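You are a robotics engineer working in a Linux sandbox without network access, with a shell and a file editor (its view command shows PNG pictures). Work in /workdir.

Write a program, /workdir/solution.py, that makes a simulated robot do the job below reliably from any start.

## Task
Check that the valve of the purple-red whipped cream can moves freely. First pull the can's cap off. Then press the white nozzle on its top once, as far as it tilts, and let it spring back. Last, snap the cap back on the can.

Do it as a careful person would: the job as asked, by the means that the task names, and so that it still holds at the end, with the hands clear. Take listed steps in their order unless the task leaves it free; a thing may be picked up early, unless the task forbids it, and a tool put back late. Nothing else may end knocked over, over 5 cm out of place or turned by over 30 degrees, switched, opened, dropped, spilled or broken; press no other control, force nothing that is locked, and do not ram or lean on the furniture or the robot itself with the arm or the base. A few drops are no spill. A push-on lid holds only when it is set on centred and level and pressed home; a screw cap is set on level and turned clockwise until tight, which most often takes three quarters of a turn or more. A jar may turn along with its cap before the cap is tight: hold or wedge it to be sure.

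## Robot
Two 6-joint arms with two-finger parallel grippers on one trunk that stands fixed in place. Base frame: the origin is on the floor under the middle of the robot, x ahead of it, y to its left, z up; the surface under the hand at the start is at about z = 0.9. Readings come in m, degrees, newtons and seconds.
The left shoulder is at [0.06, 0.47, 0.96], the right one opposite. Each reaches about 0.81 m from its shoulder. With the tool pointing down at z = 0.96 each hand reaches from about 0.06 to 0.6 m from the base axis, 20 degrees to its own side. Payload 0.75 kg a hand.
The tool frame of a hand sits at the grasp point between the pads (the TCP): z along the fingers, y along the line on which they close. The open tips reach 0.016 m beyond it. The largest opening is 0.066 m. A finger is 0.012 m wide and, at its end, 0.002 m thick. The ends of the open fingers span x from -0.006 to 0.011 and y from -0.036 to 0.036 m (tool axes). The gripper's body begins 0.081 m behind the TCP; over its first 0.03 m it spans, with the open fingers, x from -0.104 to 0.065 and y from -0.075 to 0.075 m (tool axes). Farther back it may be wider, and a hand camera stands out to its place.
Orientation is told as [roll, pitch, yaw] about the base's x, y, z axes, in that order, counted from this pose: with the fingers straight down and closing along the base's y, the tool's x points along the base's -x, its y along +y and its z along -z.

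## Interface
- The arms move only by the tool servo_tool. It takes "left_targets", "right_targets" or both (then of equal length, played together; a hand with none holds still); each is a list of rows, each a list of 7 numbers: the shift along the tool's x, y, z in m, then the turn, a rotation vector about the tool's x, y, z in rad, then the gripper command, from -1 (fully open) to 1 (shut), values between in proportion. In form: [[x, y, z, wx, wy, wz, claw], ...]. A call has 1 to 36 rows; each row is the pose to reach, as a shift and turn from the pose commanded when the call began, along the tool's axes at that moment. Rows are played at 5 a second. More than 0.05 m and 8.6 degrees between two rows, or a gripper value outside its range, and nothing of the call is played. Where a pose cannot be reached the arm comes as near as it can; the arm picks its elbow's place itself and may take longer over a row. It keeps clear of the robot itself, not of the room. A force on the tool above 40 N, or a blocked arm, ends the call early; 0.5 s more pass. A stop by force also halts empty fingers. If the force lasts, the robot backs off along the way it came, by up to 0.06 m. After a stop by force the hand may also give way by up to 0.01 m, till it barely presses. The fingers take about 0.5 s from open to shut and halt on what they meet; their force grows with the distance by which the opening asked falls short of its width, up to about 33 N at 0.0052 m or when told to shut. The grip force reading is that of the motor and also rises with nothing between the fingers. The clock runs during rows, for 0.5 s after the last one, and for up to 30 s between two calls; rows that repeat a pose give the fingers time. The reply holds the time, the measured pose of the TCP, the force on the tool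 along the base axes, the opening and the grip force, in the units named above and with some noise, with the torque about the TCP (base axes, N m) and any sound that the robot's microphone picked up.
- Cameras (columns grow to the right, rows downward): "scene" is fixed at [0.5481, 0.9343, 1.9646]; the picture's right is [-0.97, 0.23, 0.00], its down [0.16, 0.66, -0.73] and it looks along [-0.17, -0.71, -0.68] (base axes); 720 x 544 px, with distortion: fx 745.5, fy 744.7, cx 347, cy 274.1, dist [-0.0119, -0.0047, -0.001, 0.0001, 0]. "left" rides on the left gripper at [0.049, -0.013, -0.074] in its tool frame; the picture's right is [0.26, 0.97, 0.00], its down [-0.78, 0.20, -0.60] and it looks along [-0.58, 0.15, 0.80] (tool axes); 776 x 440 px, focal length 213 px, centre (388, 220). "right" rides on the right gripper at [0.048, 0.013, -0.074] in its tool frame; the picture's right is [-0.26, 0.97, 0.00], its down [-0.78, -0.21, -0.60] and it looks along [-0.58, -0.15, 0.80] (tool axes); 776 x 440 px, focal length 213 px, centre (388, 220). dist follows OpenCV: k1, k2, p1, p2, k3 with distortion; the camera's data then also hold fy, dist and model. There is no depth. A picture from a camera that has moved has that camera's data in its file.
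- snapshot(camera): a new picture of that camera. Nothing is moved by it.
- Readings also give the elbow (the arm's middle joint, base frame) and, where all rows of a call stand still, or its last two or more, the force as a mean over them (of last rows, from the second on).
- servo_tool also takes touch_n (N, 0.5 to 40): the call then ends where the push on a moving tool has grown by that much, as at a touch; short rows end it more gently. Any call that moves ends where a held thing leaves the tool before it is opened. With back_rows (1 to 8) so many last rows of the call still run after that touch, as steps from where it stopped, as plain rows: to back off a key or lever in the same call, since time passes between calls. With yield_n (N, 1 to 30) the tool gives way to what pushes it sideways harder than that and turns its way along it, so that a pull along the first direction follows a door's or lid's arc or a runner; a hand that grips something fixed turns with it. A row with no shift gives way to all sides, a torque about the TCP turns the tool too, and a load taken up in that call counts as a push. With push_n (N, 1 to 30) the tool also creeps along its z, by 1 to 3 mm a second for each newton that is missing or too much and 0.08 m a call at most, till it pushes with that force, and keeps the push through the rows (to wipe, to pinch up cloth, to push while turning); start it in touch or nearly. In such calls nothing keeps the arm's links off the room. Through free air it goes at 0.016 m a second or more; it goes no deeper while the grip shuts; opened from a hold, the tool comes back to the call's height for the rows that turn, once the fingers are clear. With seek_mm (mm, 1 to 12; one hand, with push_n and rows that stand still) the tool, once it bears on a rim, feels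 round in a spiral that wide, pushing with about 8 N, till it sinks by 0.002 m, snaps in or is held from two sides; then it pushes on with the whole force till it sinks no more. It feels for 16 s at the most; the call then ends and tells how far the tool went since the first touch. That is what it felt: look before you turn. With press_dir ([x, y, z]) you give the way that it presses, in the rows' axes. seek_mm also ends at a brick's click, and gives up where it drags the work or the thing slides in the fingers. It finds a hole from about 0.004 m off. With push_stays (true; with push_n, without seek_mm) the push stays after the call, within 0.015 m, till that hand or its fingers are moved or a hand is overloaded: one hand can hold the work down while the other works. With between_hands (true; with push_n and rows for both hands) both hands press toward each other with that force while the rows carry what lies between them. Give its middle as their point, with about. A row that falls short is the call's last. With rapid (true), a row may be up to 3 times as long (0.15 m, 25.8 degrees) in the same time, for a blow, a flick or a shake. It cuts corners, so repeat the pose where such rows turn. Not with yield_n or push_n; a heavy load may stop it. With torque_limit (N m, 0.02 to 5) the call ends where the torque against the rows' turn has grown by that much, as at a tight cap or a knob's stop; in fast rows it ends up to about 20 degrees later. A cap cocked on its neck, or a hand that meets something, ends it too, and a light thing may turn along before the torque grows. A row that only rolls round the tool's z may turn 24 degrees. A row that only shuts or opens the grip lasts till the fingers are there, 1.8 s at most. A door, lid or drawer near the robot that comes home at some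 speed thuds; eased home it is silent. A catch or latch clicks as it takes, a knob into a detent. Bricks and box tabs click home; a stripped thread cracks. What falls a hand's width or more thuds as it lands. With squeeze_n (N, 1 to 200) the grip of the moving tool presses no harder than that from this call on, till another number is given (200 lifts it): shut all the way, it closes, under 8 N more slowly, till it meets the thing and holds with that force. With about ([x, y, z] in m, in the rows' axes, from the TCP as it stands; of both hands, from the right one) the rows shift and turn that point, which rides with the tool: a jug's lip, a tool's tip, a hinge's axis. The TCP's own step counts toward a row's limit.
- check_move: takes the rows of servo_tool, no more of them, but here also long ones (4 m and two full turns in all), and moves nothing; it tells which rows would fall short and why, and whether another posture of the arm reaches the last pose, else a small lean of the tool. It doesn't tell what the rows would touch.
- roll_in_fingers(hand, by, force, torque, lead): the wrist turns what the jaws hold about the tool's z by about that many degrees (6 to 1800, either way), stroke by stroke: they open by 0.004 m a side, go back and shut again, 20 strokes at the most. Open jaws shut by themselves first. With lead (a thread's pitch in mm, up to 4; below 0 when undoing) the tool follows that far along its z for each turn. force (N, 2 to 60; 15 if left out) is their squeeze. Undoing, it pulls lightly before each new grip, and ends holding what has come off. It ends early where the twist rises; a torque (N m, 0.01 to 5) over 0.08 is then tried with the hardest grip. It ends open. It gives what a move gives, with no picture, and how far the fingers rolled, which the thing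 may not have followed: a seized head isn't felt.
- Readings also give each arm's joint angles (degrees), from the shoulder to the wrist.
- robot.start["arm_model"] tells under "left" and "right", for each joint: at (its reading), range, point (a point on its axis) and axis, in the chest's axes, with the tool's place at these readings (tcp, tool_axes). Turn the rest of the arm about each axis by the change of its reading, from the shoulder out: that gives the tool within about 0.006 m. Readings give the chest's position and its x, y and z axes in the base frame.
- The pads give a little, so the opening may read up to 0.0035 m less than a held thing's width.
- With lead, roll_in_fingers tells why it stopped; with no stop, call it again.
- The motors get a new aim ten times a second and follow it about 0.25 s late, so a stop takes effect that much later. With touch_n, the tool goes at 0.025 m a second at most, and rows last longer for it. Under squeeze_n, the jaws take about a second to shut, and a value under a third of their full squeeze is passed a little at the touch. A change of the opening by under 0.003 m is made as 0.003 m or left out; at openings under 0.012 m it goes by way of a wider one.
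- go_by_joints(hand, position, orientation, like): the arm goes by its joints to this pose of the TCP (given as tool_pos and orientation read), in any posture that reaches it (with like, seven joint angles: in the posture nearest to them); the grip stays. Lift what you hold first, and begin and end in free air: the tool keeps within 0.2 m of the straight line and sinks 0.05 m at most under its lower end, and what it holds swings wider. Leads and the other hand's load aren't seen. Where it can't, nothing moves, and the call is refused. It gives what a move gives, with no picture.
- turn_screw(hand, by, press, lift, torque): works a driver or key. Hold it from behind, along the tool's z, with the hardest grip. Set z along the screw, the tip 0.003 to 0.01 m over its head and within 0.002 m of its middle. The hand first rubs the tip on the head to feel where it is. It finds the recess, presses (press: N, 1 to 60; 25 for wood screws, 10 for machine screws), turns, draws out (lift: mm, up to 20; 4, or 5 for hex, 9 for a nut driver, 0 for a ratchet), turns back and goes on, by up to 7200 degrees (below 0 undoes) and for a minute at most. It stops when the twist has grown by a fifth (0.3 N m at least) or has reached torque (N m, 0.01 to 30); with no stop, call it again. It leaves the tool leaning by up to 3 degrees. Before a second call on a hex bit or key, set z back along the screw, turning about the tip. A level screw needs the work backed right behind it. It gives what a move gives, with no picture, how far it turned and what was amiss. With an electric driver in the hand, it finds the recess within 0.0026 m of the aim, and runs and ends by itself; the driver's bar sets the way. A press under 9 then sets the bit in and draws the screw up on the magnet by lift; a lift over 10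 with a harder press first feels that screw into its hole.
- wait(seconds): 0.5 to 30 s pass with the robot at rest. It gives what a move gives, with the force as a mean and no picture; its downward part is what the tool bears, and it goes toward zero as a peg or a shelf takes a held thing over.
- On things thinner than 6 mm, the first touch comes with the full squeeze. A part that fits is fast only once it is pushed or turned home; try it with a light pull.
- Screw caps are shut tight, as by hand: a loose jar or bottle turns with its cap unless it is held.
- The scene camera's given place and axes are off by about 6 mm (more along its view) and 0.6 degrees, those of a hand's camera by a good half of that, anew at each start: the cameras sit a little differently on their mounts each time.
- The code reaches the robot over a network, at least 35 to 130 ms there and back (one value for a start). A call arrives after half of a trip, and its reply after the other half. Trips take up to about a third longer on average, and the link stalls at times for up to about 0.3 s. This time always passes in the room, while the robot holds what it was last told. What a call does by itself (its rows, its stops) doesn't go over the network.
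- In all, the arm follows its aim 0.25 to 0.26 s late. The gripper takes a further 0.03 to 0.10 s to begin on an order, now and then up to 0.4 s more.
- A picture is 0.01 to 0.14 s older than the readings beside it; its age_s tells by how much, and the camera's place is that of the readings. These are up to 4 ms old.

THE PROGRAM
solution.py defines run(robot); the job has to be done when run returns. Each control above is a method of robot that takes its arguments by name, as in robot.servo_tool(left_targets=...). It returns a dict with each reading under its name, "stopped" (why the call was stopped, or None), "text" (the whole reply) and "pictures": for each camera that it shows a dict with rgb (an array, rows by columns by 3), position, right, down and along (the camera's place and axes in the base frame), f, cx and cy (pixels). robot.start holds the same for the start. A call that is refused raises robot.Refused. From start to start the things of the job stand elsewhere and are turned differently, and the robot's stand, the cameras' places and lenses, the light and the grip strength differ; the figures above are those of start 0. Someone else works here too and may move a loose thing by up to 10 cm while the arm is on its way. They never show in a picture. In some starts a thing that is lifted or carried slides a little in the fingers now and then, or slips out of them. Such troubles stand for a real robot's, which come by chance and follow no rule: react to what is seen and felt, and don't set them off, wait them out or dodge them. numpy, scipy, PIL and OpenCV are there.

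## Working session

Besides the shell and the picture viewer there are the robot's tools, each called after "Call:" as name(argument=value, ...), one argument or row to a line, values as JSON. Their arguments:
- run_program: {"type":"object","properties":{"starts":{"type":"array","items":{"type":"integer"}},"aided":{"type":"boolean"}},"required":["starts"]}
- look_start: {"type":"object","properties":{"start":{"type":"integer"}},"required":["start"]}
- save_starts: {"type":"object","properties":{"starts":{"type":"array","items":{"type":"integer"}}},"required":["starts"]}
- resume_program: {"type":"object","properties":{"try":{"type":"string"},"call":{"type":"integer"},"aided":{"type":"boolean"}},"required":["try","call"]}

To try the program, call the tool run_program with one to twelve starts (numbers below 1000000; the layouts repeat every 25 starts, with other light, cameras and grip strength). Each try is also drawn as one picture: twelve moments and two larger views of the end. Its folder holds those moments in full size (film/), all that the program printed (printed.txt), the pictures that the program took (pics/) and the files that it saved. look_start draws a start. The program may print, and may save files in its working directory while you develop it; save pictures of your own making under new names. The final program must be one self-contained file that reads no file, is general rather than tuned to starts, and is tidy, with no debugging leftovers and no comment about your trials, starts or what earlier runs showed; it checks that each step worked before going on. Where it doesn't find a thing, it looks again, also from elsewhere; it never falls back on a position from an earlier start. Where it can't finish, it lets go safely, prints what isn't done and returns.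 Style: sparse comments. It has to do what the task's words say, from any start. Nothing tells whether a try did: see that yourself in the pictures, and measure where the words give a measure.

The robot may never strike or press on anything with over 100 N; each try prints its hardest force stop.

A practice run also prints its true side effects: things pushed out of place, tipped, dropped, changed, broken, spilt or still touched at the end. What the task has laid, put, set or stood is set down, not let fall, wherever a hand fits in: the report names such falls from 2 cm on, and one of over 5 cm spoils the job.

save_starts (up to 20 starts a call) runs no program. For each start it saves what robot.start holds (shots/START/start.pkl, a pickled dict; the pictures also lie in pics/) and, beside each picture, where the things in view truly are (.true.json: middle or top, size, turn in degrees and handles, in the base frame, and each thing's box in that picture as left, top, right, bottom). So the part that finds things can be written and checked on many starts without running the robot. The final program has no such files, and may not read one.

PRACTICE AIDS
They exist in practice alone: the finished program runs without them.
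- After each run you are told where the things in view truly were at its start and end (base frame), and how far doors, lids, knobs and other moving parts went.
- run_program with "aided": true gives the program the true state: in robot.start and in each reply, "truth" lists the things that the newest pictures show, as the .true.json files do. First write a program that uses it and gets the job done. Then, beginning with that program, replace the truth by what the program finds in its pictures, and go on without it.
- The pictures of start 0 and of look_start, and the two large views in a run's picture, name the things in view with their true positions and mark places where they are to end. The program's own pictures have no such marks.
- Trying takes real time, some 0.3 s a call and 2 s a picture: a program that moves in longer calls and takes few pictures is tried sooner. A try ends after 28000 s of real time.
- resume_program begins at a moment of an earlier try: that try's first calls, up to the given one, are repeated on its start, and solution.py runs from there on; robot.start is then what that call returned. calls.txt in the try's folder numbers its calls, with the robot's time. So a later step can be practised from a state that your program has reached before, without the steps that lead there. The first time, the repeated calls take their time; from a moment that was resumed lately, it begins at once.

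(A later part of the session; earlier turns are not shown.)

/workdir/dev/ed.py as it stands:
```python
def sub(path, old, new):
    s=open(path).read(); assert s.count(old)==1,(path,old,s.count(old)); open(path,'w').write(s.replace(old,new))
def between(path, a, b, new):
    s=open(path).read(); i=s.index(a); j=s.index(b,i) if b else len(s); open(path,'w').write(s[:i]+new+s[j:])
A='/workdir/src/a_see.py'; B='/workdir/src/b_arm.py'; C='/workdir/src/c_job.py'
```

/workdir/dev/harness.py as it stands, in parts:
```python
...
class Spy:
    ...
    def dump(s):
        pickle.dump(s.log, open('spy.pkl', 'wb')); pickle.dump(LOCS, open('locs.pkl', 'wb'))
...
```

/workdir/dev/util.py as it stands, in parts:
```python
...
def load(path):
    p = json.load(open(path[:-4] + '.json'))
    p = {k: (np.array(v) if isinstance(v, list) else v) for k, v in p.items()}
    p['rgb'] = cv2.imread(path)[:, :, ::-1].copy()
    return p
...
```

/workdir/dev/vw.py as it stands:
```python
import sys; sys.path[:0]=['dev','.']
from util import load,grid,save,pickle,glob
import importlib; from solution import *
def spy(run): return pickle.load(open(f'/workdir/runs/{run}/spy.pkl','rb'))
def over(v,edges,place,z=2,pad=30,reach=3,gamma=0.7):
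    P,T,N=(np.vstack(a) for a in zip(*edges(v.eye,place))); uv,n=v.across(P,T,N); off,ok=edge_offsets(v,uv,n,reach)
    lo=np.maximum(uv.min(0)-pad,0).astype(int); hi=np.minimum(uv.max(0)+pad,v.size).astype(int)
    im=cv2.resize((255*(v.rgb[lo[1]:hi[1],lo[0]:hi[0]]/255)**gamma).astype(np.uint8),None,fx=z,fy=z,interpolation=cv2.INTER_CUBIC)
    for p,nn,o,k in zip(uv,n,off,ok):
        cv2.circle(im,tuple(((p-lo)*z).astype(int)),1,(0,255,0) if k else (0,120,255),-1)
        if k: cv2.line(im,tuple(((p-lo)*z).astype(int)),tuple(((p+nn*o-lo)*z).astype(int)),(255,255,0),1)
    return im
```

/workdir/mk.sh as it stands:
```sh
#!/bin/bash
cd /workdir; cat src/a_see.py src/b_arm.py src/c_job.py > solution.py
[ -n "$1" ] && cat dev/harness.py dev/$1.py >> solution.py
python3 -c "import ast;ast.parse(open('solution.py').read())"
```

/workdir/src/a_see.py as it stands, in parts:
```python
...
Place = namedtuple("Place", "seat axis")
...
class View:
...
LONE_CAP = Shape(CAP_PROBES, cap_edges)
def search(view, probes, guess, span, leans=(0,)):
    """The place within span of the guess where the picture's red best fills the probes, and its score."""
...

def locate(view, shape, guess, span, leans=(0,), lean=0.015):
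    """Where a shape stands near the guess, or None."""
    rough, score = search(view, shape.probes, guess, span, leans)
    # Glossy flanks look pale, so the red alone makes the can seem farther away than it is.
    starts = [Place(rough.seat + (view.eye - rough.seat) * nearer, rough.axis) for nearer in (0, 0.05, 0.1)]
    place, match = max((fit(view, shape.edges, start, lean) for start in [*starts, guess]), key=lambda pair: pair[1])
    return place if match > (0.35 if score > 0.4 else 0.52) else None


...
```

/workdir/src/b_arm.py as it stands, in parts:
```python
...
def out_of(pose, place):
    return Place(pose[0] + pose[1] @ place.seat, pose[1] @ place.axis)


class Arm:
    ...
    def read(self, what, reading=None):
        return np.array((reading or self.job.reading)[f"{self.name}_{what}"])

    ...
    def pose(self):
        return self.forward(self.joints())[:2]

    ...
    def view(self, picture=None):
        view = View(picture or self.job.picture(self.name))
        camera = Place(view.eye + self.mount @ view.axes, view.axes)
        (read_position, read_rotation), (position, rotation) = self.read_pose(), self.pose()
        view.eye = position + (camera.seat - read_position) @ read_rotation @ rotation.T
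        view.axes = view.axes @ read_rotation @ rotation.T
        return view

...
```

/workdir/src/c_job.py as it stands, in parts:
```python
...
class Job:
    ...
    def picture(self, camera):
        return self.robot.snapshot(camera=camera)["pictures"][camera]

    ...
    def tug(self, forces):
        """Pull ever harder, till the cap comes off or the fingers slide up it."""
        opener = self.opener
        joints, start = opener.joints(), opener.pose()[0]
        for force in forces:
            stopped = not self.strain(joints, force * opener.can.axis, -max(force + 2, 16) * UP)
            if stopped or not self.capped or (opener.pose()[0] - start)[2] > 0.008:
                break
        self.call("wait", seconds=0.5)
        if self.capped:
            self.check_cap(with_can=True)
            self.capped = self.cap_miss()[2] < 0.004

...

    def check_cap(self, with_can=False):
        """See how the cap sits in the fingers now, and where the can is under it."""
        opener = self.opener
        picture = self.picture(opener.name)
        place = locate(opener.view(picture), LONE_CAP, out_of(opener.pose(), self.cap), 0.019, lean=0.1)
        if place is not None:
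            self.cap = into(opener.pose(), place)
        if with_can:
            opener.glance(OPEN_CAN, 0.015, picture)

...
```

```bash
cd /workdir && cat dev/lg.sh; cat dev/harness.py | head -120; ls; ls -d */049* | head
```

```text
#!/bin/bash
# usage: lg.sh run [from-call] [width]
sed -n "/^#${2:-1} /,\$p" /workdir/runs/$1/log.txt | grep -v " snap \|^  File\|^    [a-z~^]\|Traceback\|^ *~*^\|^$" | sed 's/\[ */[/g; s/  */ /g; s/\.0 / /g; s/\. / /g; s/ t=[0-9.]* / /' | cut -c1-${3:-190}


# ---------------------------------------------------------------- development harness
import pickle, os, sys, time, traceback
np.set_printoptions(precision=1, suppress=True, linewidth=220)
LOCS = []; SPY = []
class Spy:
    def __init__(s, robot, replay=None):
        s.r = robot; s.Refused = robot.Refused; s.n = 0; s.h = 'left'; s.truth = {}; s.old = []; s.log = []
        s.start = robot.start
        if replay == 'auto':
            replay = None
            for name, n in [l.split() for l in open('/workdir/dev/replay.txt')] if robot.start['clock'] > 0 else []:
                o = pickle.load(open(f'/workdir/runs/{name}/spy.pkl', 'rb'))[int(n)]
                if np.allclose(o['left_tool_pos'] + o['right_tool_pos'], list(robot.start['left_tool_pos']) + list(robot.start['right_tool_pos']), atol=3e-3) and abs(o['clock'] - robot.start['clock']) < 0.6: replay = name, int(n)
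            assert replay or robot.start['clock'] == 0
        if replay:
            old = pickle.load(open(f'/workdir/runs/{replay[0]}/spy.pkl', 'rb'))
            s.start = old[0]; s.old = old[1:replay[1] + 1]
        s.log.append(s.start); s.note(s.start); s.last = s.start
    def note(s, o):
        for t in o.get('truth', []) or []: s.truth[t['name']] = t
    def tline(s):
        T = s.truth; out = ''
        for n in ('whipped cream can', 'can cap'):
            if n in T: out += f" {n[-3:]}={(np.array(T[n]['centre']) * 1000).round().astype(int)}/{T[n].get('tilt')}/{T[n].get('yaw')}"
        if 'cream nozzle' in T: out += f" noz={T['cream nozzle']['now']},{T.get('valve stem', {}).get('now')}"
        return out
    def __getattr__(s, name):
        def call(**k):
            o = s.old.pop(0) if s.old else getattr(s.r, name)(**k)
            s.n += 1; s.log.append(o); s.note(o)
            who = '/'.join(f.name for f in traceback.extract_stack()[:-1] if f.name not in ('call', 'play', 'ease', 'strain', 'follow', 'move1', 'go', 'run', '<module>', 'picture', 'view', 'step1', 'attempt', '<lambda>'))
            who = '/'.join(who.split('/')[-2:])
            if name != 'snapshot':
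                s.last = o
                h = s.h = k.get('hand') or ([x[:-8] for x in k if x.endswith('_targets')] or [s.h])[0]
                heard = [l for l in o['text'].split('\n') if l.startswith('heard')]
                print(f"#{s.n} {who} {h[0]} t={o['clock']} p={np.array(o[h + '_tool_pos']) * 1000} F={np.array(o[h + '_wrist_force']).round().astype(int)} op={o[h + '_opening'] * 1000:.1f}{s.tline()} {heard or ''} {o['stopped'] or ''} {' '.join(l for l in o['text'].splitlines() if 'out of reach' in l)}")
            else: print(f"#{s.n} {who} snap {k['camera']}")
            return o
        return call
    def dump(s):
        pickle.dump(s.log, open('spy.pkl', 'wb')); pickle.dump(LOCS, open('locs.pkl', 'wb'))
def spy_on():
    g = globals(); fit0, search0, plan0, mount0, move0, loc0 = fit, search, make_plan, mount_error, Arm.move, locate; Q = []
    def fit1(*a, **k):
        o = fit0(*a, **k); Q.append(o[1]); return o
    def search1(*a, **k):
        o = search0(*a, **k); Q.append(o[1]); return o
    def loc1(view, shape, guess, *a, **k):
        Q.clear(); p = loc0(view, shape, guess, *a, **k)
        LOCS.append((SPY[0].n, (view.eye, view.axes), shape.edges.__name__, tuple(guess), a, k, p and tuple(p)))
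        print(f'     loc {shape.edges.__name__[:-6]}', (np.array(Q) * 100).round().astype(int), p and f'seat={p.seat * 1000} lean={np.degrees(p.axis[:2])} moved={(p.seat - guess.seat) * 1000}'); return p
    def plan1(arms, seat, turn, *a):
        p = plan0(arms, seat, turn, *a); print(f'     PLAN turn={turn:.0f} holder={p.holder.name} cost={p.cost:.1f} side={p.side} shift={p.shift is not None and p.shift * 1000} askew={wrap(p.turn - p.press.azimuth - p.side * FINGER_BACK):.0f}', *(np.array(s) for s in (p.take, p.hold, p.pull, p.press))); return p
    def mount1(shots):
        m = mount0(shots); print('     mount', m * 1000); return m
    def move1(s, p, R, *a, **k):
        move0(s, p, R, *a, **k); pm, Rm = s.pose()
        print(f'     move miss={(pm - p) * 1000} {np.degrees(Rotation.from_matrix(Rm @ R.T).magnitude()):.1f}deg q={np.degrees(s.joints()).round().astype(int)}')
    cal0 = Arm.calibrate
    def cal1(s):
        cal0(s); print(f'     zero {s.name[0]}', np.degrees(s.zero), f'seat={s.can.seat * 1000} lean={np.degrees(s.can.axis[:2])} drift={s.drift * 1000:.1f}')
    Arm.calibrate = cal1
    check0, miss0, past0, attempt0, work0 = Job.check_cap, Job.cap_miss, Job.past_touch, Job.attempt, Job.work
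    def check1(s, *a, **k):
        check0(s, *a, **k); print("   CAP", s.cap.seat * 1000, np.degrees(s.cap.axis), s.opener.read("opening"))
    def miss1(s):
        m = miss0(s)
        if sys._getframe(1).f_code.co_name in ('lower_cap', 'push_home'): print("   MISS", m * 1000)
        return m
    def past1(s):
        off = past0(s); v = sys._getframe(1).f_locals
        if 'force' in v: print("   PUSH", v['force'], np.array([off @ v['way'], (off - v['line']) @ np.cross(UP, v['way']), off @ s.opener.can.axis]) * 1000, np.degrees(s.opener.joints() - v['before']), s.holder.read("wrist_force"), (v['anchor'] - s.holder.pose()[0]) * 1000)
        return off
    def noted(step):
        def step1(*a):
            try: return step(*a)
            except Exception as e:
                print("   NOTE", step.__name__, repr(e), '' if isinstance(e, (Trouble, Lost)) else traceback.format_exc()); raise
        return step1
    Job.check_cap, Job.cap_miss, Job.past_touch, Job.work = check1, miss1, past1, noted(work0)
    Job.attempt = lambda s, step, *a, **k: attempt0(s, noted(step), *a, **k)
    g.update(locate=loc1, fit=fit1, search=search1, make_plan=plan1, mount_error=mount1); Arm.move = move1
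def dev_run(robot, body, replay=None):
    out = sys.stdout; sys.stdout = open('log.txt', 'w'); spy = Spy(robot, replay); SPY[:] = [spy]; spy_on()
    try: body(spy)
    except Exception: traceback.print_exc(file=sys.stdout)
    spy.dump(); sys.stdout.close(); sys.stdout = out
dev
mk.sh
pics
runs
shots
solution.py
src
start0
runs/049_start100
runs/049_start117
runs/049_start142
runs/049_start67
runs/049_start75
runs/049_start77
runs/049_start78
runs/049_start80
runs/049_start81
runs/049_start92
```

```bash
cd /workdir && grep -n "set_cap_on\|lower_cap" runs/049_start80/log.txt | head -3; n=$(grep "set_cap_on" runs/049_start80/log.txt | head -1 | sed 's/#\([0-9]*\).*/\1/'); dev/lg.sh 049_start80 $n 200 | head -90
```

```text
138:#73 set_cap_on/move r t=70.3 p=[ 405.6   70.9 1134.5] F=[-14 -22 -12] op=34.0 can=[405  77 984]/1/123.0 cap=[ 404   80 1142]/1/125.0 noz=0.0,0.0   
139:#74 set_cap_on/move r t=71.5 p=[ 406.3   70.4 1134.7] F=[-14 -21 -11] op=34.0 can=[405  77 984]/0/123.0 cap=[ 405   80 1143]/1/125.0 noz=0.0,0.0   
145:#76 lower_cap/move r t=73.6 p=[ 408.    69.5 1099.6] F=[15 22  7] op=34.0 can=[405  77 984]/0/123.0 cap=[ 407   78 1107]/1/125.0 noz=0.0,0.0   
#73 set_cap_on/move r p=[405.6 70.9 1134.5] F=[-14 -22 -12] op=34 can=[405 77 984]/1/123 cap=[404 80 1142]/1/125 noz=0.0,0 
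#74 set_cap_on/move r p=[406.3 70.4 1134.7] F=[-14 -21 -11] op=34 can=[405 77 984]/0/123 cap=[405 80 1143]/1/125 noz=0.0,0 
 move miss=[-0.1 0.2 -0.4] 0.5deg q=[57 27 53 2 47 -2]
 loc cap [88 46 46 46 79] seat=[410.4 75.8 1122 ] lean=[1 1.1] moved=[0.1 0.1 -0 ]
 CAP [10.4 -0.2 12.2] [-47.3 0.5 -32.4] 0.034
 MISS [0 1.3 54.6]
#76 lower_cap/move r p=[408 69.5 1099.6] F=[15 22 7] op=34 can=[405 77 984]/0/123 cap=[407 78 1107]/1/125 noz=0.0,0 
 move miss=[1.8 0.1 -0.4] 1.0deg q=[57 25 62 0 39 -2]
 loc cap [88 46 47 47 76] seat=[412.7 74.7 1086.8] lean=[-1 1.6] moved=[0.3 -0.2 -0.2]
 loc body [56 90 90 90 90] seat=[410.5 74.1 1067.3] lean=[0.6 1.3] moved=[0.1 -0.4 -0.1]
 CAP [10.6 -0.5 12.4] [-47.2 0.8 -32.4] 0.034
 MISS [2.3 0.6 19.4]
#78 lower_cap/move r p=[406.3 68.9 1084.8] F=[10 18 4] op=34 can=[405 77 984]/0/123 cap=[405 77 1092]/1/125 noz=0.0,0 
 move miss=[0.2 -0.1 0.5] 0.1deg q=[57 25 65 2 37 -2]
 loc cap [88 45 45 45 70] seat=[410.9 75.5 1071.7] lean=[-2 -3.3] moved=[0.3 1.4 -0.2]
 loc body [69 83 83 82 82] seat=[409.9 74.2 1067.4] lean=[0.6 1.3] moved=[-0.6 0.1 0 ]
 CAP [10 -0 13.5] [-44.1 0.7 -36.6] 0.034
 MISS [1 1.3 4.3]
#80 lower_cap/move r p=[406 69.2 1083.5] F=[-12 -22 -8] op=34 can=[405 76 984]/0/123 cap=[406 79 1090]/6/125 noz=0.0,0 
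 move miss=[0.1 0.5 0.4] 0.2deg q=[57 28 58 1 46 -2]
 loc cap [86 45 46 47 55] seat=[414 77.7 1068.4] lean=[0.5 2.3] moved=[3.9 3 -1.3]
 loc body [70 84 84 84 84] seat=[409.7 74.1 1067.3] lean=[0.7 1.3] moved=[-0.2 -0.1 -0.1]
 CAP [7.9 -1.8 17.9] [-44.6 1.2 -35.9] 0.034
 MISS [4.3 3.7 1.1]
#82 lower_cap/move r p=[403.4 65.5 1083.7] F=[16 28 6] op=34 can=[403 75 984]/1/123 cap=[403 75 1091]/5/125 noz=0.0,0 
#83 lower_cap/move r p=[403.2 65.3 1083.9] F=[18 26 6] op=34 can=[403 75 984]/1/123 cap=[403 75 1091]/5/125 noz=0.0,0 
#84 lower_cap/move r p=[402.6 64.8 1083.9] F=[21 28 7] op=34 can=[403 75 984]/1/123 cap=[402 75 1091]/5/125 noz=0.0,0 
 move miss=[0.8 -0.5 -0.3] 0.5deg q=[57 26 61 2 44 -1]
 loc cap [88 43 43 43 54] seat=[411.1 74 1068.9] lean=[0.5 0.8] moved=[0.6 0.4 -0.1]
 loc body [70 83 83 83 83] seat=[407.2 71 1067.2] lean=[0.2 0.8] moved=[-2.5 -3 -0 ]
 CAP [7.6 -2.1 18.4] [-44.4 1.6 -36.2] 0.034
 MISS [3.9 3 1.7]
#86 lower_cap/move r p=[399.8 62.7 1084.5] F=[21 30 6] op=34 can=[402 74 985]/2/122 cap=[399 72 1092]/5/125 noz=0.0,0 
#87 lower_cap/move r p=[399.2 61.6 1084.9] F=[20 29 6] op=33.8 can=[401 73 985]/2/122 cap=[399 72 1092]/5/127 noz=0.0,0 
 move miss=[0.6 -0.2 0.7] 0.5deg q=[57 25 63 2 43 -2]
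 loc cap [88 33 43 42 56] seat=[409.2 72.7 1068.9] lean=[-0.1 -0.7] moved=[1.5 1.9 -1 ]
 loc body [70 83 83 83 83] seat=[404.2 68.4 1067.7] lean=[-0.7 0.1] moved=[-3 -2.6 0.5]
 CAP [6.8 -2.3 20.8] [-43.4 1.5 -37.4] 0.0338
 MISS [5 4.3 1.3]
#89 lower_cap/move r p=[394.5 57.2 1086.5] F=[20 28 6] op=33.5 can=[402 74 985]/2/122 cap=[394 68 1094]/5/127 noz=0.0,0 
 move miss=[0.4 -0.2 0.8] 0.2deg q=[57 24 64 1 44 -2]
 loc cap [88 44 43 44 52] seat=[403.2 67.1 1071.3] lean=[2 2.6] moved=[-1.3 -1.1 0.8]
 loc body [69 80 80 80 80] seat=[405.7 69.4 1067.9] lean=[-0.6 0 ] moved=[1.5 1 0.2]
 CAP [7.2 -1.8 19 ] [-45.6 0.3 -34.7] 0.0335
#91 grip/relax r p=[394.9 56.7 1086.1] F=[4 5 3] op=33.5 can=[402 74 985]/2/122 cap=[395 67 1093]/5/127 noz=0.0,0 
#92 leave_cap/grip r p=[395.2 56.4 1086.1] F=[-5 -8 -5] op=65.6 can=[404 75 984]/0/123 cap=[399 69 1087]/0/124 noz=0.0,0 
#93 leave_cap/relax r p=[394.2 55.8 1085.3] F=[5 6 2] op=65.6 can=[404 76 984]/0/123 cap=[399 69 1087]/0/124 noz=0.0,0 
 loc can [72 55 55 55 55] seat=[409.5 72 1067.4] lean=[1 -0.7] moved=[3.8 2.6 -0.5]
#95 close_in/move r p=[402.1 65.1 1087.1] F=[11 18 4] op=65.6 can=[404 76 984]/0/123 cap=[399 69 1087]/1/124 noz=0.0,0 
#96 close_in/move r p=[405.9 66 1087 ] F=[-11 -18 -8] op=65.6 can=[404 76 984]/0/123 cap=[399 69 1087]/1/124 noz=0.0,0 
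 move miss=[0.5 0.3 0 ] 0.4deg q=[57 24 68 3 33 -3]
 loc can [73 56 56 56 56] seat=[408.4 71.7 1068.1] lean=[-0.1 -0.5] moved=[-1 -0.3 0.7]
#98 close_in/move r p=[403 66.7 1087.5] F=[13 17 2] op=65.6 can=[404 76 984]/0/123 cap=[399 69 1087]/1/124 noz=0.0,0 
#99 close_in/move r p=[403.6 65.3 1088.2] F=[12 20 3] op=65.6 can=[404 76 984]/0/123 cap=[399 69 1087]/1/124 noz=0.0,0 
 move miss=[-0.3 -0.1 0.5] 0.9deg q=[57 23 68 3 34 -3]
 loc can [68 55 55 55 55] seat=[408.9 71.9 1067.5] lean=[0.2 -0.7] moved=[0.5 0.2 -0.6]
#101 grip/relax r p=[403.6 65.4 1088.4] F=[0 1 0] op=65.6 can=[404 76 984]/0/123 cap=[399 69 1087]/1/124 noz=0.0,0 
#102 take_cap/grip r p=[403.6 65.3 1088.5] F=[2 3 0] op=32.1 can=[404 76 984]/0/123 cap=[399 69 1087]/1/124 noz=0.0,0 
 loc can [71 55 55 55 55] seat=[408.7 72 1067.8] lean=[-0 -0.6] moved=[-0.2 0.2 0.3]
 loc cap [95 63 63 63 63] seat=[403.9 66.5 1066 ] lean=[0.6 -0.6] moved=[-4.8 -5.5 -1.8]
 loc body [67 79 79 79 79] seat=[409 72.7 1067.1] lean=[0.1 0.3] moved=[0.3 0.7 -0.6]
 CAP [22.1 0.6 12.9] [-47.4 -0 -32.2] 0.0321
 MISS [-5.1 -6.2 -1.1]
#105 lower_cap/move r p=[408.2 72.2 1090.8] F=[-14 -22 -8] op=32.1 can=[404 76 984]/0/123 cap=[404 76 1089]/2/124 noz=0.0,0 
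 move miss=[-0.3 0.3 -0.8] 0.5deg q=[57 25 65 2 36 -3]
 loc cap [95 64 64 64 64] seat=[409.4 73.5 1068.6] lean=[-0.5 -1 ] moved=[0.8 0.3 0.3]
 loc body [60 86 86 86 86] seat=[409.1 72.9 1067.4] lean=[0.4 0.6] moved=[0.1 0.1 0.3]
 CAP [21.5 0.1 13.3] [-46.7 0.2 -33.1] 0.0321
 MISS [0.3 0.6 1.2]
#107 snap_cap/push_home r p=[408.2 72.3 1090.6] F=[2 4 8] op=32.1 can=[404 76 984]/0/123 cap=[404 76 1089]/1/124 noz=0.0,0 
 MISS [0.3 0.7 1 ]
#108 snap_cap/push_home r p=[408 72.1 1090.2] F=[1 2 14] op=32.1 can=[404 76 984]/0/123 cap=[404 76 1089]/1/124 noz=0.0,0 
 MISS [0.1 0.5 0.6]
#109 snap_cap/push_home r p=[407.8 72 1089.6] F=[1 -1 18] op=32.1 can=[404 76 984]/0/123 cap=[404 76 1088]/1/124 noz=0.0,0 ['heard: snap'] 
#110 grip/relax r p=[407.9 71.3 1089.3] F=[2 2 4] op=32.1 can=[404 76 984]/0/123 cap=[404 75 1088]/0/124 noz=0.0,0 
#111 leave_cap/grip r p=[407.8 70.9 1088.9] F=[1 0 2] op=65.9 can=[404 76 984]/0/123 cap=[404 76 1088]/0/124 noz=0.0,0 
#112 leave_cap/relax r p=[407.5 70.8 1089.2] F=[2 4 1] op=65.9 can=[404 76 984]/0/123 cap=[404 76 1088]/0/124 noz=0.0,0 
 move miss=[0 0 0.] 0.0deg q=[57 25 64 1 37 -2]
#113 back_off/move r p=[338 -40.7 1094.8] F=[11 13 5] op=65.9 can=[404 76 984]/0/123 cap=[404 76 1088]/0/124 noz=0.0,0 
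 move miss=[0.1 -1.4 5.8] 0.7deg q=[57 -1 101 2 26 -3]
#114 grip/relax l p=[397.2 81 1029.5] F=[-1 2 0] op=64.5 can=[405 77 984]/0/123 cap=[405 77 1088]/0/124 noz=0.0,0 
#115 back_off/grip l p=[396.9 80.8 1029.5] F=[0 -2 1] op=65.9 can=[405 76 984]/0/123 cap=[405 76 1088]/0/124 noz=0.0,0 
#116 back_off/move l p=[397.4 80.7 1070.6] F=[-1 -1 -11] op=65.9 can=[405 76 984]/0/123 cap=[405 76 1088]/0/124 noz=0.0,0 
 move miss=[0.5 -0.1 -2.2] 0.3deg q=[49 4 124 1 -38 0]
#117 back_off/move l p=[316 174.9 1077.2] F=[10 -11 -4] op=65.9 can=[405 76 984]/0/123 cap=[405 76 1088]/0/124 noz=0.0,0 
 move miss=[-0.3 1.3 4.1] 0.6deg q=[50 -19 148 2 -39 -1]
```

```bash
cd /workdir && cat dev/lc.py; ls runs | sed 's/_start.*//' | uniq -c | tail -12; python3 - <<'E'
import pickle
L=pickle.load(open('runs/049_start80/spy.pkl','rb'))
print([ (t['name'],{k:v for k,v in t.items() if k!='box'}) for t in L[79].get('truth',[])][:6])
E
```

```text
"""overlay a logged locate: lc.py RUN N [N...]; left the guess, right the result"""
import sys; sys.path[:0]=['dev','.']
from vw import *
def views(run):
    L=spy(run); out=[]
    for n,eye,name,guess,a,k,p in pickle.load(open(f'/workdir/runs/{run}/locs.pkl','rb')):
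        out.append((n,eye,name,Place(*guess),a,k,p and Place(*p),L))
    return out
if __name__=='__main__':
    ims=[]; L=spy(sys.argv[1])
    for n,eye,name,guess,a,k,p in pickle.load(open(f'/workdir/runs/{sys.argv[1]}/locs.pkl','rb')):
        if str(n) in sys.argv[2:]:
            v=View(list(L[n]['pictures'].values())[0]); v.eye,v.axes=eye
            ims+=[over(v,globals()[name],Place(*q),z=3) for q in (guess,p) if q]
    save('lc.png',grid(ims,2))
      5 040
     12 041
      1 042
      1 043
     12 044
      1 045
      7 046
      6 047
      2 048
     10 049
      6 050
      1 rp
[('whipped cream can', {'name': 'whipped cream can', 'centre': [0.405, 0.077, 0.984], 'size': [0.066, 0.066, 0.168], 'yaw': 123.0, 'tilt': 0, 'foot_top_z': [0.9, 1.068]}), ('can cap', {'name': 'can cap', 'centre': [0.405, 0.077, 1.092], 'size': [0.036, 0.035, 0.039], 'yaw': 125.0, 'tilt': 1, 'foot_top_z': [1.073, 1.112]}), ('banana slice', {'name': 'banana slice', 'centre': [0.747, -0.119, 0.934], 'size': [0.028, 0.027, 0.009], 'yaw': -38.0, 'tilt': 14, 'foot_top_z': [0.925, 0.944]}), ('banana slice', {'name': 'banana slice', 'centre': [0.735, -0.148, 0.937], 'size': [0.027, 0.028, 0.007], 'yaw': 74.0, 'tilt': 13, 'foot_top_z': [0.93, 0.945]}), ('banana slice', {'name': 'banana slice', 'centre': [0.767, -0.098, 0.931], 'size': [0.029, 0.028, 0.009], 'yaw': -120.0, 'tilt': 0, 'foot_top_z': [0.927, 0.935]}), ('glass of banana pudding', {'name': 'glass of banana pudding', 'centre': [0.815, 0.023, 0.98], 'size': [0.089, 0.089, 0.12], 'yaw': -92.0, 'tilt': 0, 'foot_top_z': [0.92, 1.04]})]
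```

```bash
cd /workdir && cat > dev/cq.py <<'E'
"""in-hand cap estimates near the seat against the true tilt"""
import re,glob,sys,numpy as np
rows=[]
for f in sorted(glob.glob('runs/04[1-9]_*/log.txt')+glob.glob('runs/05*/log.txt')):
    L=open(f).read().split('\n'); tilt=None; who=''; phase=0
    for i,l in enumerate(L):
        m=re.match(r'#\d+ (\S+)',l)
        if m:
            if ' snap ' not in l:
                who=m[1]
                if 'set_cap_on' in who: phase=1
                if 'take_cap' in who and phase: phase=2
            t=re.search(r'cap=\[(.*?)\]/(\d+)',l)
            if t: tilt=int(t[2]); z=int(t[1].split()[2])
        m=re.match(r'\s+loc cap \[(.*?)\] seat=\[(.*?)\] lean=\[(.*?)\] moved=\[(.*?)\]',l)
        if m and who.startswith('lower_cap') and tilt is not None:
            sc=max(map(int,m[1].split()[1:])); le=np.hypot(*map(float,m[3].split())); mv=np.linalg.norm(list(map(float,m[4].split())))
            rows.append((phase,z,sc,le,tilt,mv,f.split('/')[1]))
for ph in (1,2):
    R=[r for r in rows if r[0]==ph and r[1]<1100]
    a=np.array([r[2:6] for r in R]); print(ph,len(R),'score',np.percentile(a[:,0],[0,5,50]),'est lean',np.percentile(a[:,1],[50,90,99]),'true',np.percentile(a[:,2],[50,90,99]),'moved',np.percentile(a[:,3],[50,90,99]))
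    for r in R:
        if r[5]>2 or r[3]>3.5 or r[4]>3: print('   ',r[6],r[1],r[2],round(r[3],1),r[4],round(r[5],1))
E
python3 dev/cq.py
```

```text
1 65 score [52.  57.4 80. ] est lean [2.19317122 4.24809837 6.7381808 ] true [1.   5.   7.36] moved [0.64807407 1.4231077  3.60342265]
    046_start53 1090 84 4.0 3 0.8
    046_start55 1090 76 4.8 5 1.3
    046_start62 1093 73 3.7 2 1.1
    046_start70 1091 87 4.1 3 0.7
    047_start49 1094 85 6.4 6 0.3
    049_start117 1091 81 5.2 6 0.7
    049_start67 1094 72 4.4 1 0.9
    049_start67 1091 87 5.1 4 0.8
    049_start75 1089 80 3.9 3 1.0
    049_start77 1093 70 7.4 2 2.8
    049_start77 1090 66 1.9 7 0.6
    049_start77 1091 75 6.1 8 2.2
    049_start80 1092 70 3.9 1 1.4
    049_start80 1090 55 2.4 6 5.1
    049_start80 1091 54 0.9 5 0.7
    049_start80 1092 56 0.7 5 2.6
    049_start80 1094 52 3.3 5 1.9
    050_start192 1090 91 3.8 3 1.0
    050_start267 1090 71 3.4 4 0.3
2 11 score [61.  62.5 77. ] est lean [2.86530976 3.32415403 4.49388149] true [3.  4.  4.9] moved [0.90553851 1.43527001 2.06118182]
    046_start53 1090 77 2.0 5 0.4
    050_start242 1090 72 4.6 1 2.1
    050_start242 1091 61 1.7 4 0.4
```

```bash
cd /workdir && cat > dev/cq2.py <<'E'
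"""refit logged cap looks with other lean priors"""
import sys; sys.path[:0]=['dev','.']
from vw import *
import re,glob,os
from multiprocessing import Pool
def one(f):
    run=f.split('/')[1]; out=[]
    L=spy(run); log=open(f).read()
    who={int(m[1]):m[2] for m in re.finditer(r'^#(\d+) (\S+)',log,re.M)}
    phase=0; ph={}
    for n in sorted(who):
        if 'set_cap_on' in who[n]: phase=1
        if 'take_cap' in who[n] and phase: phase=2
        ph[n]=phase
    for n,eye,name,guess,a,k,p in pickle.load(open(f'runs/{run}/locs.pkl','rb')):
        if name!='cap_edges' or not p: continue
        T={t['name']:t for t in L[n].get('truth',[]) or []}
        if 'can cap' not in T:
            T={t['name']:t for t in L[n-1].get('truth',[]) or []}
        if 'can cap' not in T: continue
        v=View(list(L[n]['pictures'].values())[0]); v.eye,v.axes=eye
        res=[]
        for lean in (0.1,0.03,0.015):
            q=locate(v,LONE_CAP,Place(*guess),0.019,lean=lean)
            res.append(np.degrees(np.hypot(*q.axis[:2])) if q else np.nan)
        out.append((run,n,who[n],ph[n],T['can cap']['centre'][2],T['can cap']['tilt'],np.degrees(np.hypot(*guess[1][:2])),*res))
    return out
if __name__=='__main__':
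    fs=sorted(glob.glob('runs/04[1679]_*/log.txt')+glob.glob('runs/05*/log.txt'))
    R=sum(Pool(6).map(one,fs),[])
    pickle.dump(R,open('dev/cq2.pkl','wb'))
    for name,sel in (('high',lambda r:r[4]>1.1),('ph0 low',lambda r:r[3]==0 and r[4]<=1.1),('ph1 low',lambda r:r[3]==1 and r[4]<=1.1),('ph2 first',lambda r:r[3]==2 and 'lower' not in r[2]),('ph2 lower',lambda r:r[3]==2 and 'lower' in r[2])):
        a=np.array([r[5:] for r in R if sel(r)],float)
        if len(a): print(name,len(a),'true',a[:,0].mean().round(1),'rms err guess/0.1/0.03/0.015',np.sqrt(np.nanmean((a[:,1:]-a[:,:1])**2,0)).round(2),'max',np.nanmax(abs(a[:,1:]-a[:,:1]),0).round(1))
E
time python3 dev/cq2.py
```

```text
high 129 true 5.5 rms err guess/0.1/0.03/0.015 [1.35 1.02 1.3  1.34] max [9.9 3.6 9.3 9.9]
ph1 low 66 true 2.1 rms err guess/0.1/0.03/0.015 [1.87 1.74 1.74 1.81] max [7.  5.3 6.8 7.1]
ph2 first 42 true 1.9 rms err guess/0.1/0.03/0.015 [1.97 1.69 1.86 1.92] max [9.9 4.8 9.3 9.9]
real	0m38.811s
user	1m5.395s
sys	0m3.665s
```

```bash
cd /workdir && python3 - <<'E'
exec(open('/workdir/dev/ed.py').read())
sub(A,'''def locate(view, shape, guess, span, leans=(0,), lean=0.015):
    """Where a shape stands near the guess, or None."""''','''def locate(view, shape, guess, span, leans=(0,), lean=0.015, least=0.35):
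    """Where a shape stands near the guess, or None if too little of its outline is matched."""''')
sub(A,'return place if match > (0.35 if score > 0.4 else 0.52) else None','return place if match > max(least, 0.52 * (score <= 0.4)) else None')
sub(C,'''    def check_cap(self, with_can=False):''','''    def check_cap(self, with_can=False, least=0.35):''')
sub(C,'''        picture = self.picture(opener.name)
        place = locate(opener.view(picture), LONE_CAP, out_of(opener.pose(), self.cap), 0.019, lean=0.1)
''','''        picture, guess = self.picture(opener.name), out_of(opener.pose(), self.cap)
        place = locate(opener.view(picture), LONE_CAP, guess, 0.019, lean=0.1, least=least)
''')
sub(C,'''            self.check_cap(with_can=True)
            if height < 0.01 and not opener.seen:''','''            # So near the can, its edges are easily taken for the cap's.
            self.check_cap(with_can=True, least=0.58)
            if height < 0.01 and not opener.seen:''')
E
./mk.sh x1; awk 'length>120' src/*.py | head; grep -n "least" src/*.py
```

```text
src/a_see.py:9:from scipy.optimize import least_squares
src/a_see.py:295:def locate(view, shape, guess, span, leans=(0,), lean=0.015, least=0.35):
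src/a_see.py:301:    return place if match > max(least, 0.52 * (score <= 0.4)) else None
src/b_arm.py:212:        self.zero = least_squares(misfit, self.zero, x_scale=self.ZERO_SPREAD).x
src/c_job.py:302:    def check_cap(self, with_can=False, least=0.35):
src/c_job.py:306:        place = locate(opener.view(picture), LONE_CAP, guess, 0.019, lean=0.1, least=least)
src/c_job.py:441:            self.check_cap(with_can=True, least=0.58)
```

Call:
run_program(
  starts=[80,77],
  aided=true,
)

```text
start 80: the program ran to its end; ended at 128 s after 122 calls; force stops 0; side effects: none; picture: runs/051_start80/film.png
truly, at the start (base frame, m): whipped cream can middle [0.405, 0.076, 0.984], turned 124.0 degrees; can cap middle [0.405, 0.076, 1.088], turned 124.0 degrees; stand mixer beater middle [0.72, -0.56, 1.031], turned to 0.0 degrees (shut 0.0, open 180.0)
truly, at the end (base frame, m): whipped cream can middle [0.403, 0.076, 0.984], turned 122.0 degrees; can cap middle [0.403, 0.076, 1.088], turned 124.0 degrees; banana slice middle [0.735, -0.148, 0.937], turned 74.0 degrees
truly, parts that move: stand mixer beater turns from 0 (shut) to 180 (open) degrees: 0 at the start, 0 to 0 on the way, 0 at the end; cream nozzle turns from 0 (shut) to 14 (open) degrees: 0 at the start, 0 to 14 on the way, 0 at the end; valve stem turns from -14 (shut) to 14 (open) degrees: -0 at the start, -0.7 to 1.9 on the way, 0 at the end

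start 77: the program ran to its end; ended at 125 s after 110 calls; force stops 0; side effects: none; picture: runs/051_start77/film.png
truly, at the start (base frame, m): whipped cream can middle [0.438, -0.126, 0.984], turned -76.0 degrees; can cap middle [0.438, -0.126, 1.088], turned -76.0 degrees; measuring jug middle [0.375, 0.64, 0.972], turned -80.0 degrees; kitchen scale tare button middle [0.498, 0.549, 0.919], slid to -0.0 (shut 0.0, open 0.002); kitchen scale middle [0.58, 0.61, 0.909], turned -86.0 degrees; stemless glass middle [0.67, 0.39, 0.96], turned -92.0 degrees
truly, at the end (base frame, m): whipped cream can middle [0.433, -0.129, 0.984], turned -74.0 degrees; can cap middle [0.433, -0.129, 1.088], turned -61.0 degrees; vanilla wafer middle [0.763, -0.011, 1.009], turned -114.0 degrees; banana slice middle [0.697, -0.169, 0.934], turned -38.0 degrees; banana slice middle [0.685, -0.198, 0.937], turned 74.0 degrees; banana slice middle [0.717, -0.148, 0.931], turned -120.0 degrees; glass of banana pudding middle [0.765, -0.027, 0.98], turned -92.0 degrees; banana slice middle [0.751, -0.109, 0.936], turned 159.0 degrees; banana slice middle [0.716, -0.196, 0.931], turned 46.0 degrees; banana slice middle [0.716, -0.226, 0.939], turned -150.0 degrees; banana slice middle [0.78, -0.104, 0.94], turned -10.0 degrees; embossed plate middle [0.752, -0.174, 0.929], turned -78.0 degrees; banana slice middle [0.776, -0.134, 0.932], turned 74.0 degrees; banana slice middle [0.768, -0.168, 0.939], turned 99.0 degrees; banana slice middle [0.747, -0.221, 0.932], turned 129.0 degrees; banana slice middle [0.778, -0.166, 0.94], turned -81.0 degrees
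truly, parts that move: kitchen scale tare button slides from 0 (shut) to 2 (open) mm: -0 at the start, -0 to -0 on the way, -0 at the end; cream nozzle turns from 0 (shut) to 14 (open) degrees: -0 at the start, -0 to 14 on the way, 0 at the end; valve stem turns from -14 (shut) to 14 (open) degrees: -0 at the start, -1.7 to 0.8 on the way, -0 at the end
```

```bash
cd /workdir && python3 dev/sz.py 051; n=$(grep "set_cap_on" runs/051_start80/log.txt | head -1 | sed 's/#\([0-9]*\).*/\1/'); dev/lg.sh 051_start80 $n 170 | grep -v "loc body\|move miss" | head -50; ./mk.sh; cp solution.py dev/final_051.py; python3 -m pyflakes solution.py; grep -n "start [0-9]\|trial\|debug" solution.py
```

```text
77  set(5) r0.9 z1.3 t1; push(1) r1.0 z1.6 t1 F 5 13 19 22* 
80  set(5) r0.7 z2.2 t4; push(1) r0.6 z0.8 t1 F 5 14 22 28* 
#85 set_cap_on/move r p=[400.9 70.6 1137.8] F=[-15 -22 -13] op=33.2 can=[403 77 984]/1/122 cap=[400 81 1142]/2/127 noz=0.0,0 
#86 set_cap_on/move r p=[402.2 70.6 1138 ] F=[-10 -14 -6] op=33.2 can=[403 77 984]/1/122 cap=[402 81 1142]/2/127 noz=0.0,0 
 loc cap [87 41 42 48 76] seat=[407 76 1122.] lean=[0.4 1.9] moved=[-0 0.1 -0.3]
 CAP [12.3 -0.5 14.8] [-46.8 -0.1 -33.1] 0.0332
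 MISS [-0.6 1.9 54.1]
#88 lower_cap/move r p=[403.6 68 1103 ] F=[14 22 7] op=33.2 can=[403 77 984]/1/122 cap=[403 78 1107]/2/127 noz=0.0,0 
 loc cap [85 42 42 43 71] seat=[408.4 73.2 1086.8] lean=[0.1 2.4] moved=[-0.1 -0.2 -0.3]
 CAP [12.7 -0.6 14.8] [-47.1 -0.1 -32.6] 0.0332
 MISS [0.7 -0.9 19.1]
#90 lower_cap/move r p=[402.8 69.3 1089.3] F=[13 23 7] op=33.5 can=[403 77 984]/1/122 cap=[402 79 1094]/2/127 noz=0.0,0 
#91 lower_cap/move r p=[403.2 69 1088.9] F=[12 21 7] op=33.5 can=[403 77 984]/1/122 cap=[402 79 1093]/2/127 noz=0.0,0 
#92 lower_cap/move r p=[403.3 68.9 1088.8] F=[12 21 6] op=33.5 can=[403 77 984]/1/122 cap=[402 79 1093]/2/127 noz=0.0,0 
 loc cap [87 44 44 47 50] None
 CAP [12.7 -0.6 14.8] [-47.1 -0.1 -32.6] 0.0335
 MISS [0.9 -0.1 5 ]
#94 lower_cap/move r p=[402.7 68.7 1085.1] F=[15 22 6] op=33.5 can=[403 77 984]/1/122 cap=[402 79 1090]/2/127 noz=0.0,0 
 loc cap [87 43 43 51 69] seat=[408 75.2 1069 ] lean=[-2.2 -1.1] moved=[0.5 1.2 0.2]
 CAP [11.8 -0.3 15.8] [-44.7 -0 -35.9] 0.0335
 MISS [0.8 1.2 1.4]
#96 lower_cap/move r p=[402.8 69.7 1090 ] F=[-12 -21 -9] op=33.5 can=[403 77 984]/1/122 cap=[402 80 1094]/5/127 noz=0.0,0 
#97 lower_cap/move r p=[402.5 69.5 1087.4] F=[5 4 7] op=33.5 can=[403 77 984]/1/122 cap=[402 80 1091]/5/127 noz=0.0,0 
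#98 lower_cap/move r p=[402.5 68.7 1086.5] F=[9 16 1] op=33.5 can=[402 77 984]/1/122 cap=[402 79 1090]/5/127 noz=0.0,0 
 loc cap [87 42 42 45 54] None
 CAP [11.8 -0.3 15.8] [-44.7 -0 -35.9] 0.0335
 MISS [0.4 0.6 2.2]
#100 grip/relax r p=[402.3 68.9 1086.3] F=[0 0 4] op=33.2 can=[402 77 984]/1/122 cap=[402 79 1090]/5/127 noz=0.0,0 
#101 leave_cap/grip r p=[402.4 68.6 1085.8] F=[0 0 3] op=65.9 can=[402 77 984]/1/122 cap=[401 78 1089]/1/123 noz=0.0,0 
#102 leave_cap/relax r p=[402.5 68.4 1086 ] F=[-8 -13 -9] op=65.9 can=[402 77 984]/1/122 cap=[402 78 1089]/1/123 noz=0.0,0 
 loc can [72 70 70 70 70] seat=[406.5 72.9 1068.5] lean=[-0.3 0.8] moved=[-0.4 -0.8 0.7]
#104 close_in/move r p=[402.7 68.1 1090 ] F=[13 22 7] op=65.9 can=[402 77 984]/1/122 cap=[402 78 1089]/1/123 noz=0.0,0 
#105 close_in/move r p=[402.5 67.2 1088.6] F=[12 22 6] op=65.9 can=[402 77 984]/1/122 cap=[402 78 1089]/1/123 noz=0.0,0 
 loc can [70 70 70 70 70] seat=[406.5 73 1068.3] lean=[-0.5 0.6] moved=[-0 0.1 -0.2]
#107 grip/relax r p=[402.7 67.6 1089.4] F=[1 2 -1] op=65.9 can=[402 77 984]/1/122 cap=[402 78 1089]/1/123 noz=0.0,0 
#108 take_cap/grip r p=[402.4 67.8 1089.6] F=[0 2 0] op=33.2 can=[402 77 984]/1/122 cap=[402 78 1089]/1/124 noz=0.0,0 
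 loc can [68 64 64 64 64] seat=[406.8 73.2 1068.4] lean=[-0.4 0.4] moved=[0.3 0.2 0.1]
 loc cap [89 50 50 50 67] seat=[407.5 74 1068.9] lean=[-0.5 -0 ] moved=[0.7 0.8 0.5]
 CAP [16.5 -0.3 17.7] [-47.3 -0.4 -32.3] 0.0332
 MISS [0.5 0.4 0.8]
#111 snap_cap/push_home r p=[402.4 67.9 1089.4] F=[0 2 5] op=33.2 can=[403 77 984]/1/122 cap=[402 78 1089]/1/124 noz=0.0,0 
 MISS [0.5 0.5 0.6]
#112 snap_cap/push_home r p=[402.2 68.6 1089.3] F=[0 1 14] op=33.2 can=[403 77 984]/1/122 cap=[402 78 1089]/1/124 noz=0.0,0 
 MISS [0.3 1.2 0.5]
#113 snap_cap/push_home r p=[402.4 69.1 1089 ] F=[4 9 22] op=33.2 can=[403 77 984]/1/122 cap=[402 79 1089]/1/124 noz=0.0,0 
 MISS [0.6 1.8 0.3]
#114 snap_cap/push_home r p=[403 69.3 1088.1] F=[4 9 28] op=33.2 can=[403 77 984]/1/122 cap=[403 79 1088]/1/124 noz=0.0,0 ['heard: snap'] 
#115 grip/relax r p=[403.4 69.1 1088 ] F=[3 4 9] op=33.2 can=[403 77 984]/1/122 cap=[403 79 1088]/1/124 noz=0.0,0 
#116 leave_cap/grip r p=[403.4 69.1 1088.3] F=[4 6 4] op=65.9 can=[403 77 984]/1/122 cap=[403 79 1088]/1/124 noz=0.0,0 
#117 leave_cap/relax r p=[403.5 69.1 1088.3] F=[-1 -3 -4] op=65.9 can=[403 77 984]/1/122 cap=[403 79 1088]/1/124 noz=0.0,0 
#118 back_off/move r p=[337.7 -40 1095.2] F=[9 13 4] op=65.9 can=[403 77 984]/1/122 cap=[403 78 1088]/1/124 noz=0.0,0 
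#119 grip/relax l p=[395.5 81.1 1030.2] F=[0 -1 0] op=64.5 can=[403 77 984]/1/122 cap=[402 78 1088]/1/124 noz=0.0,0 
python3.13: No module named pyflakes
```

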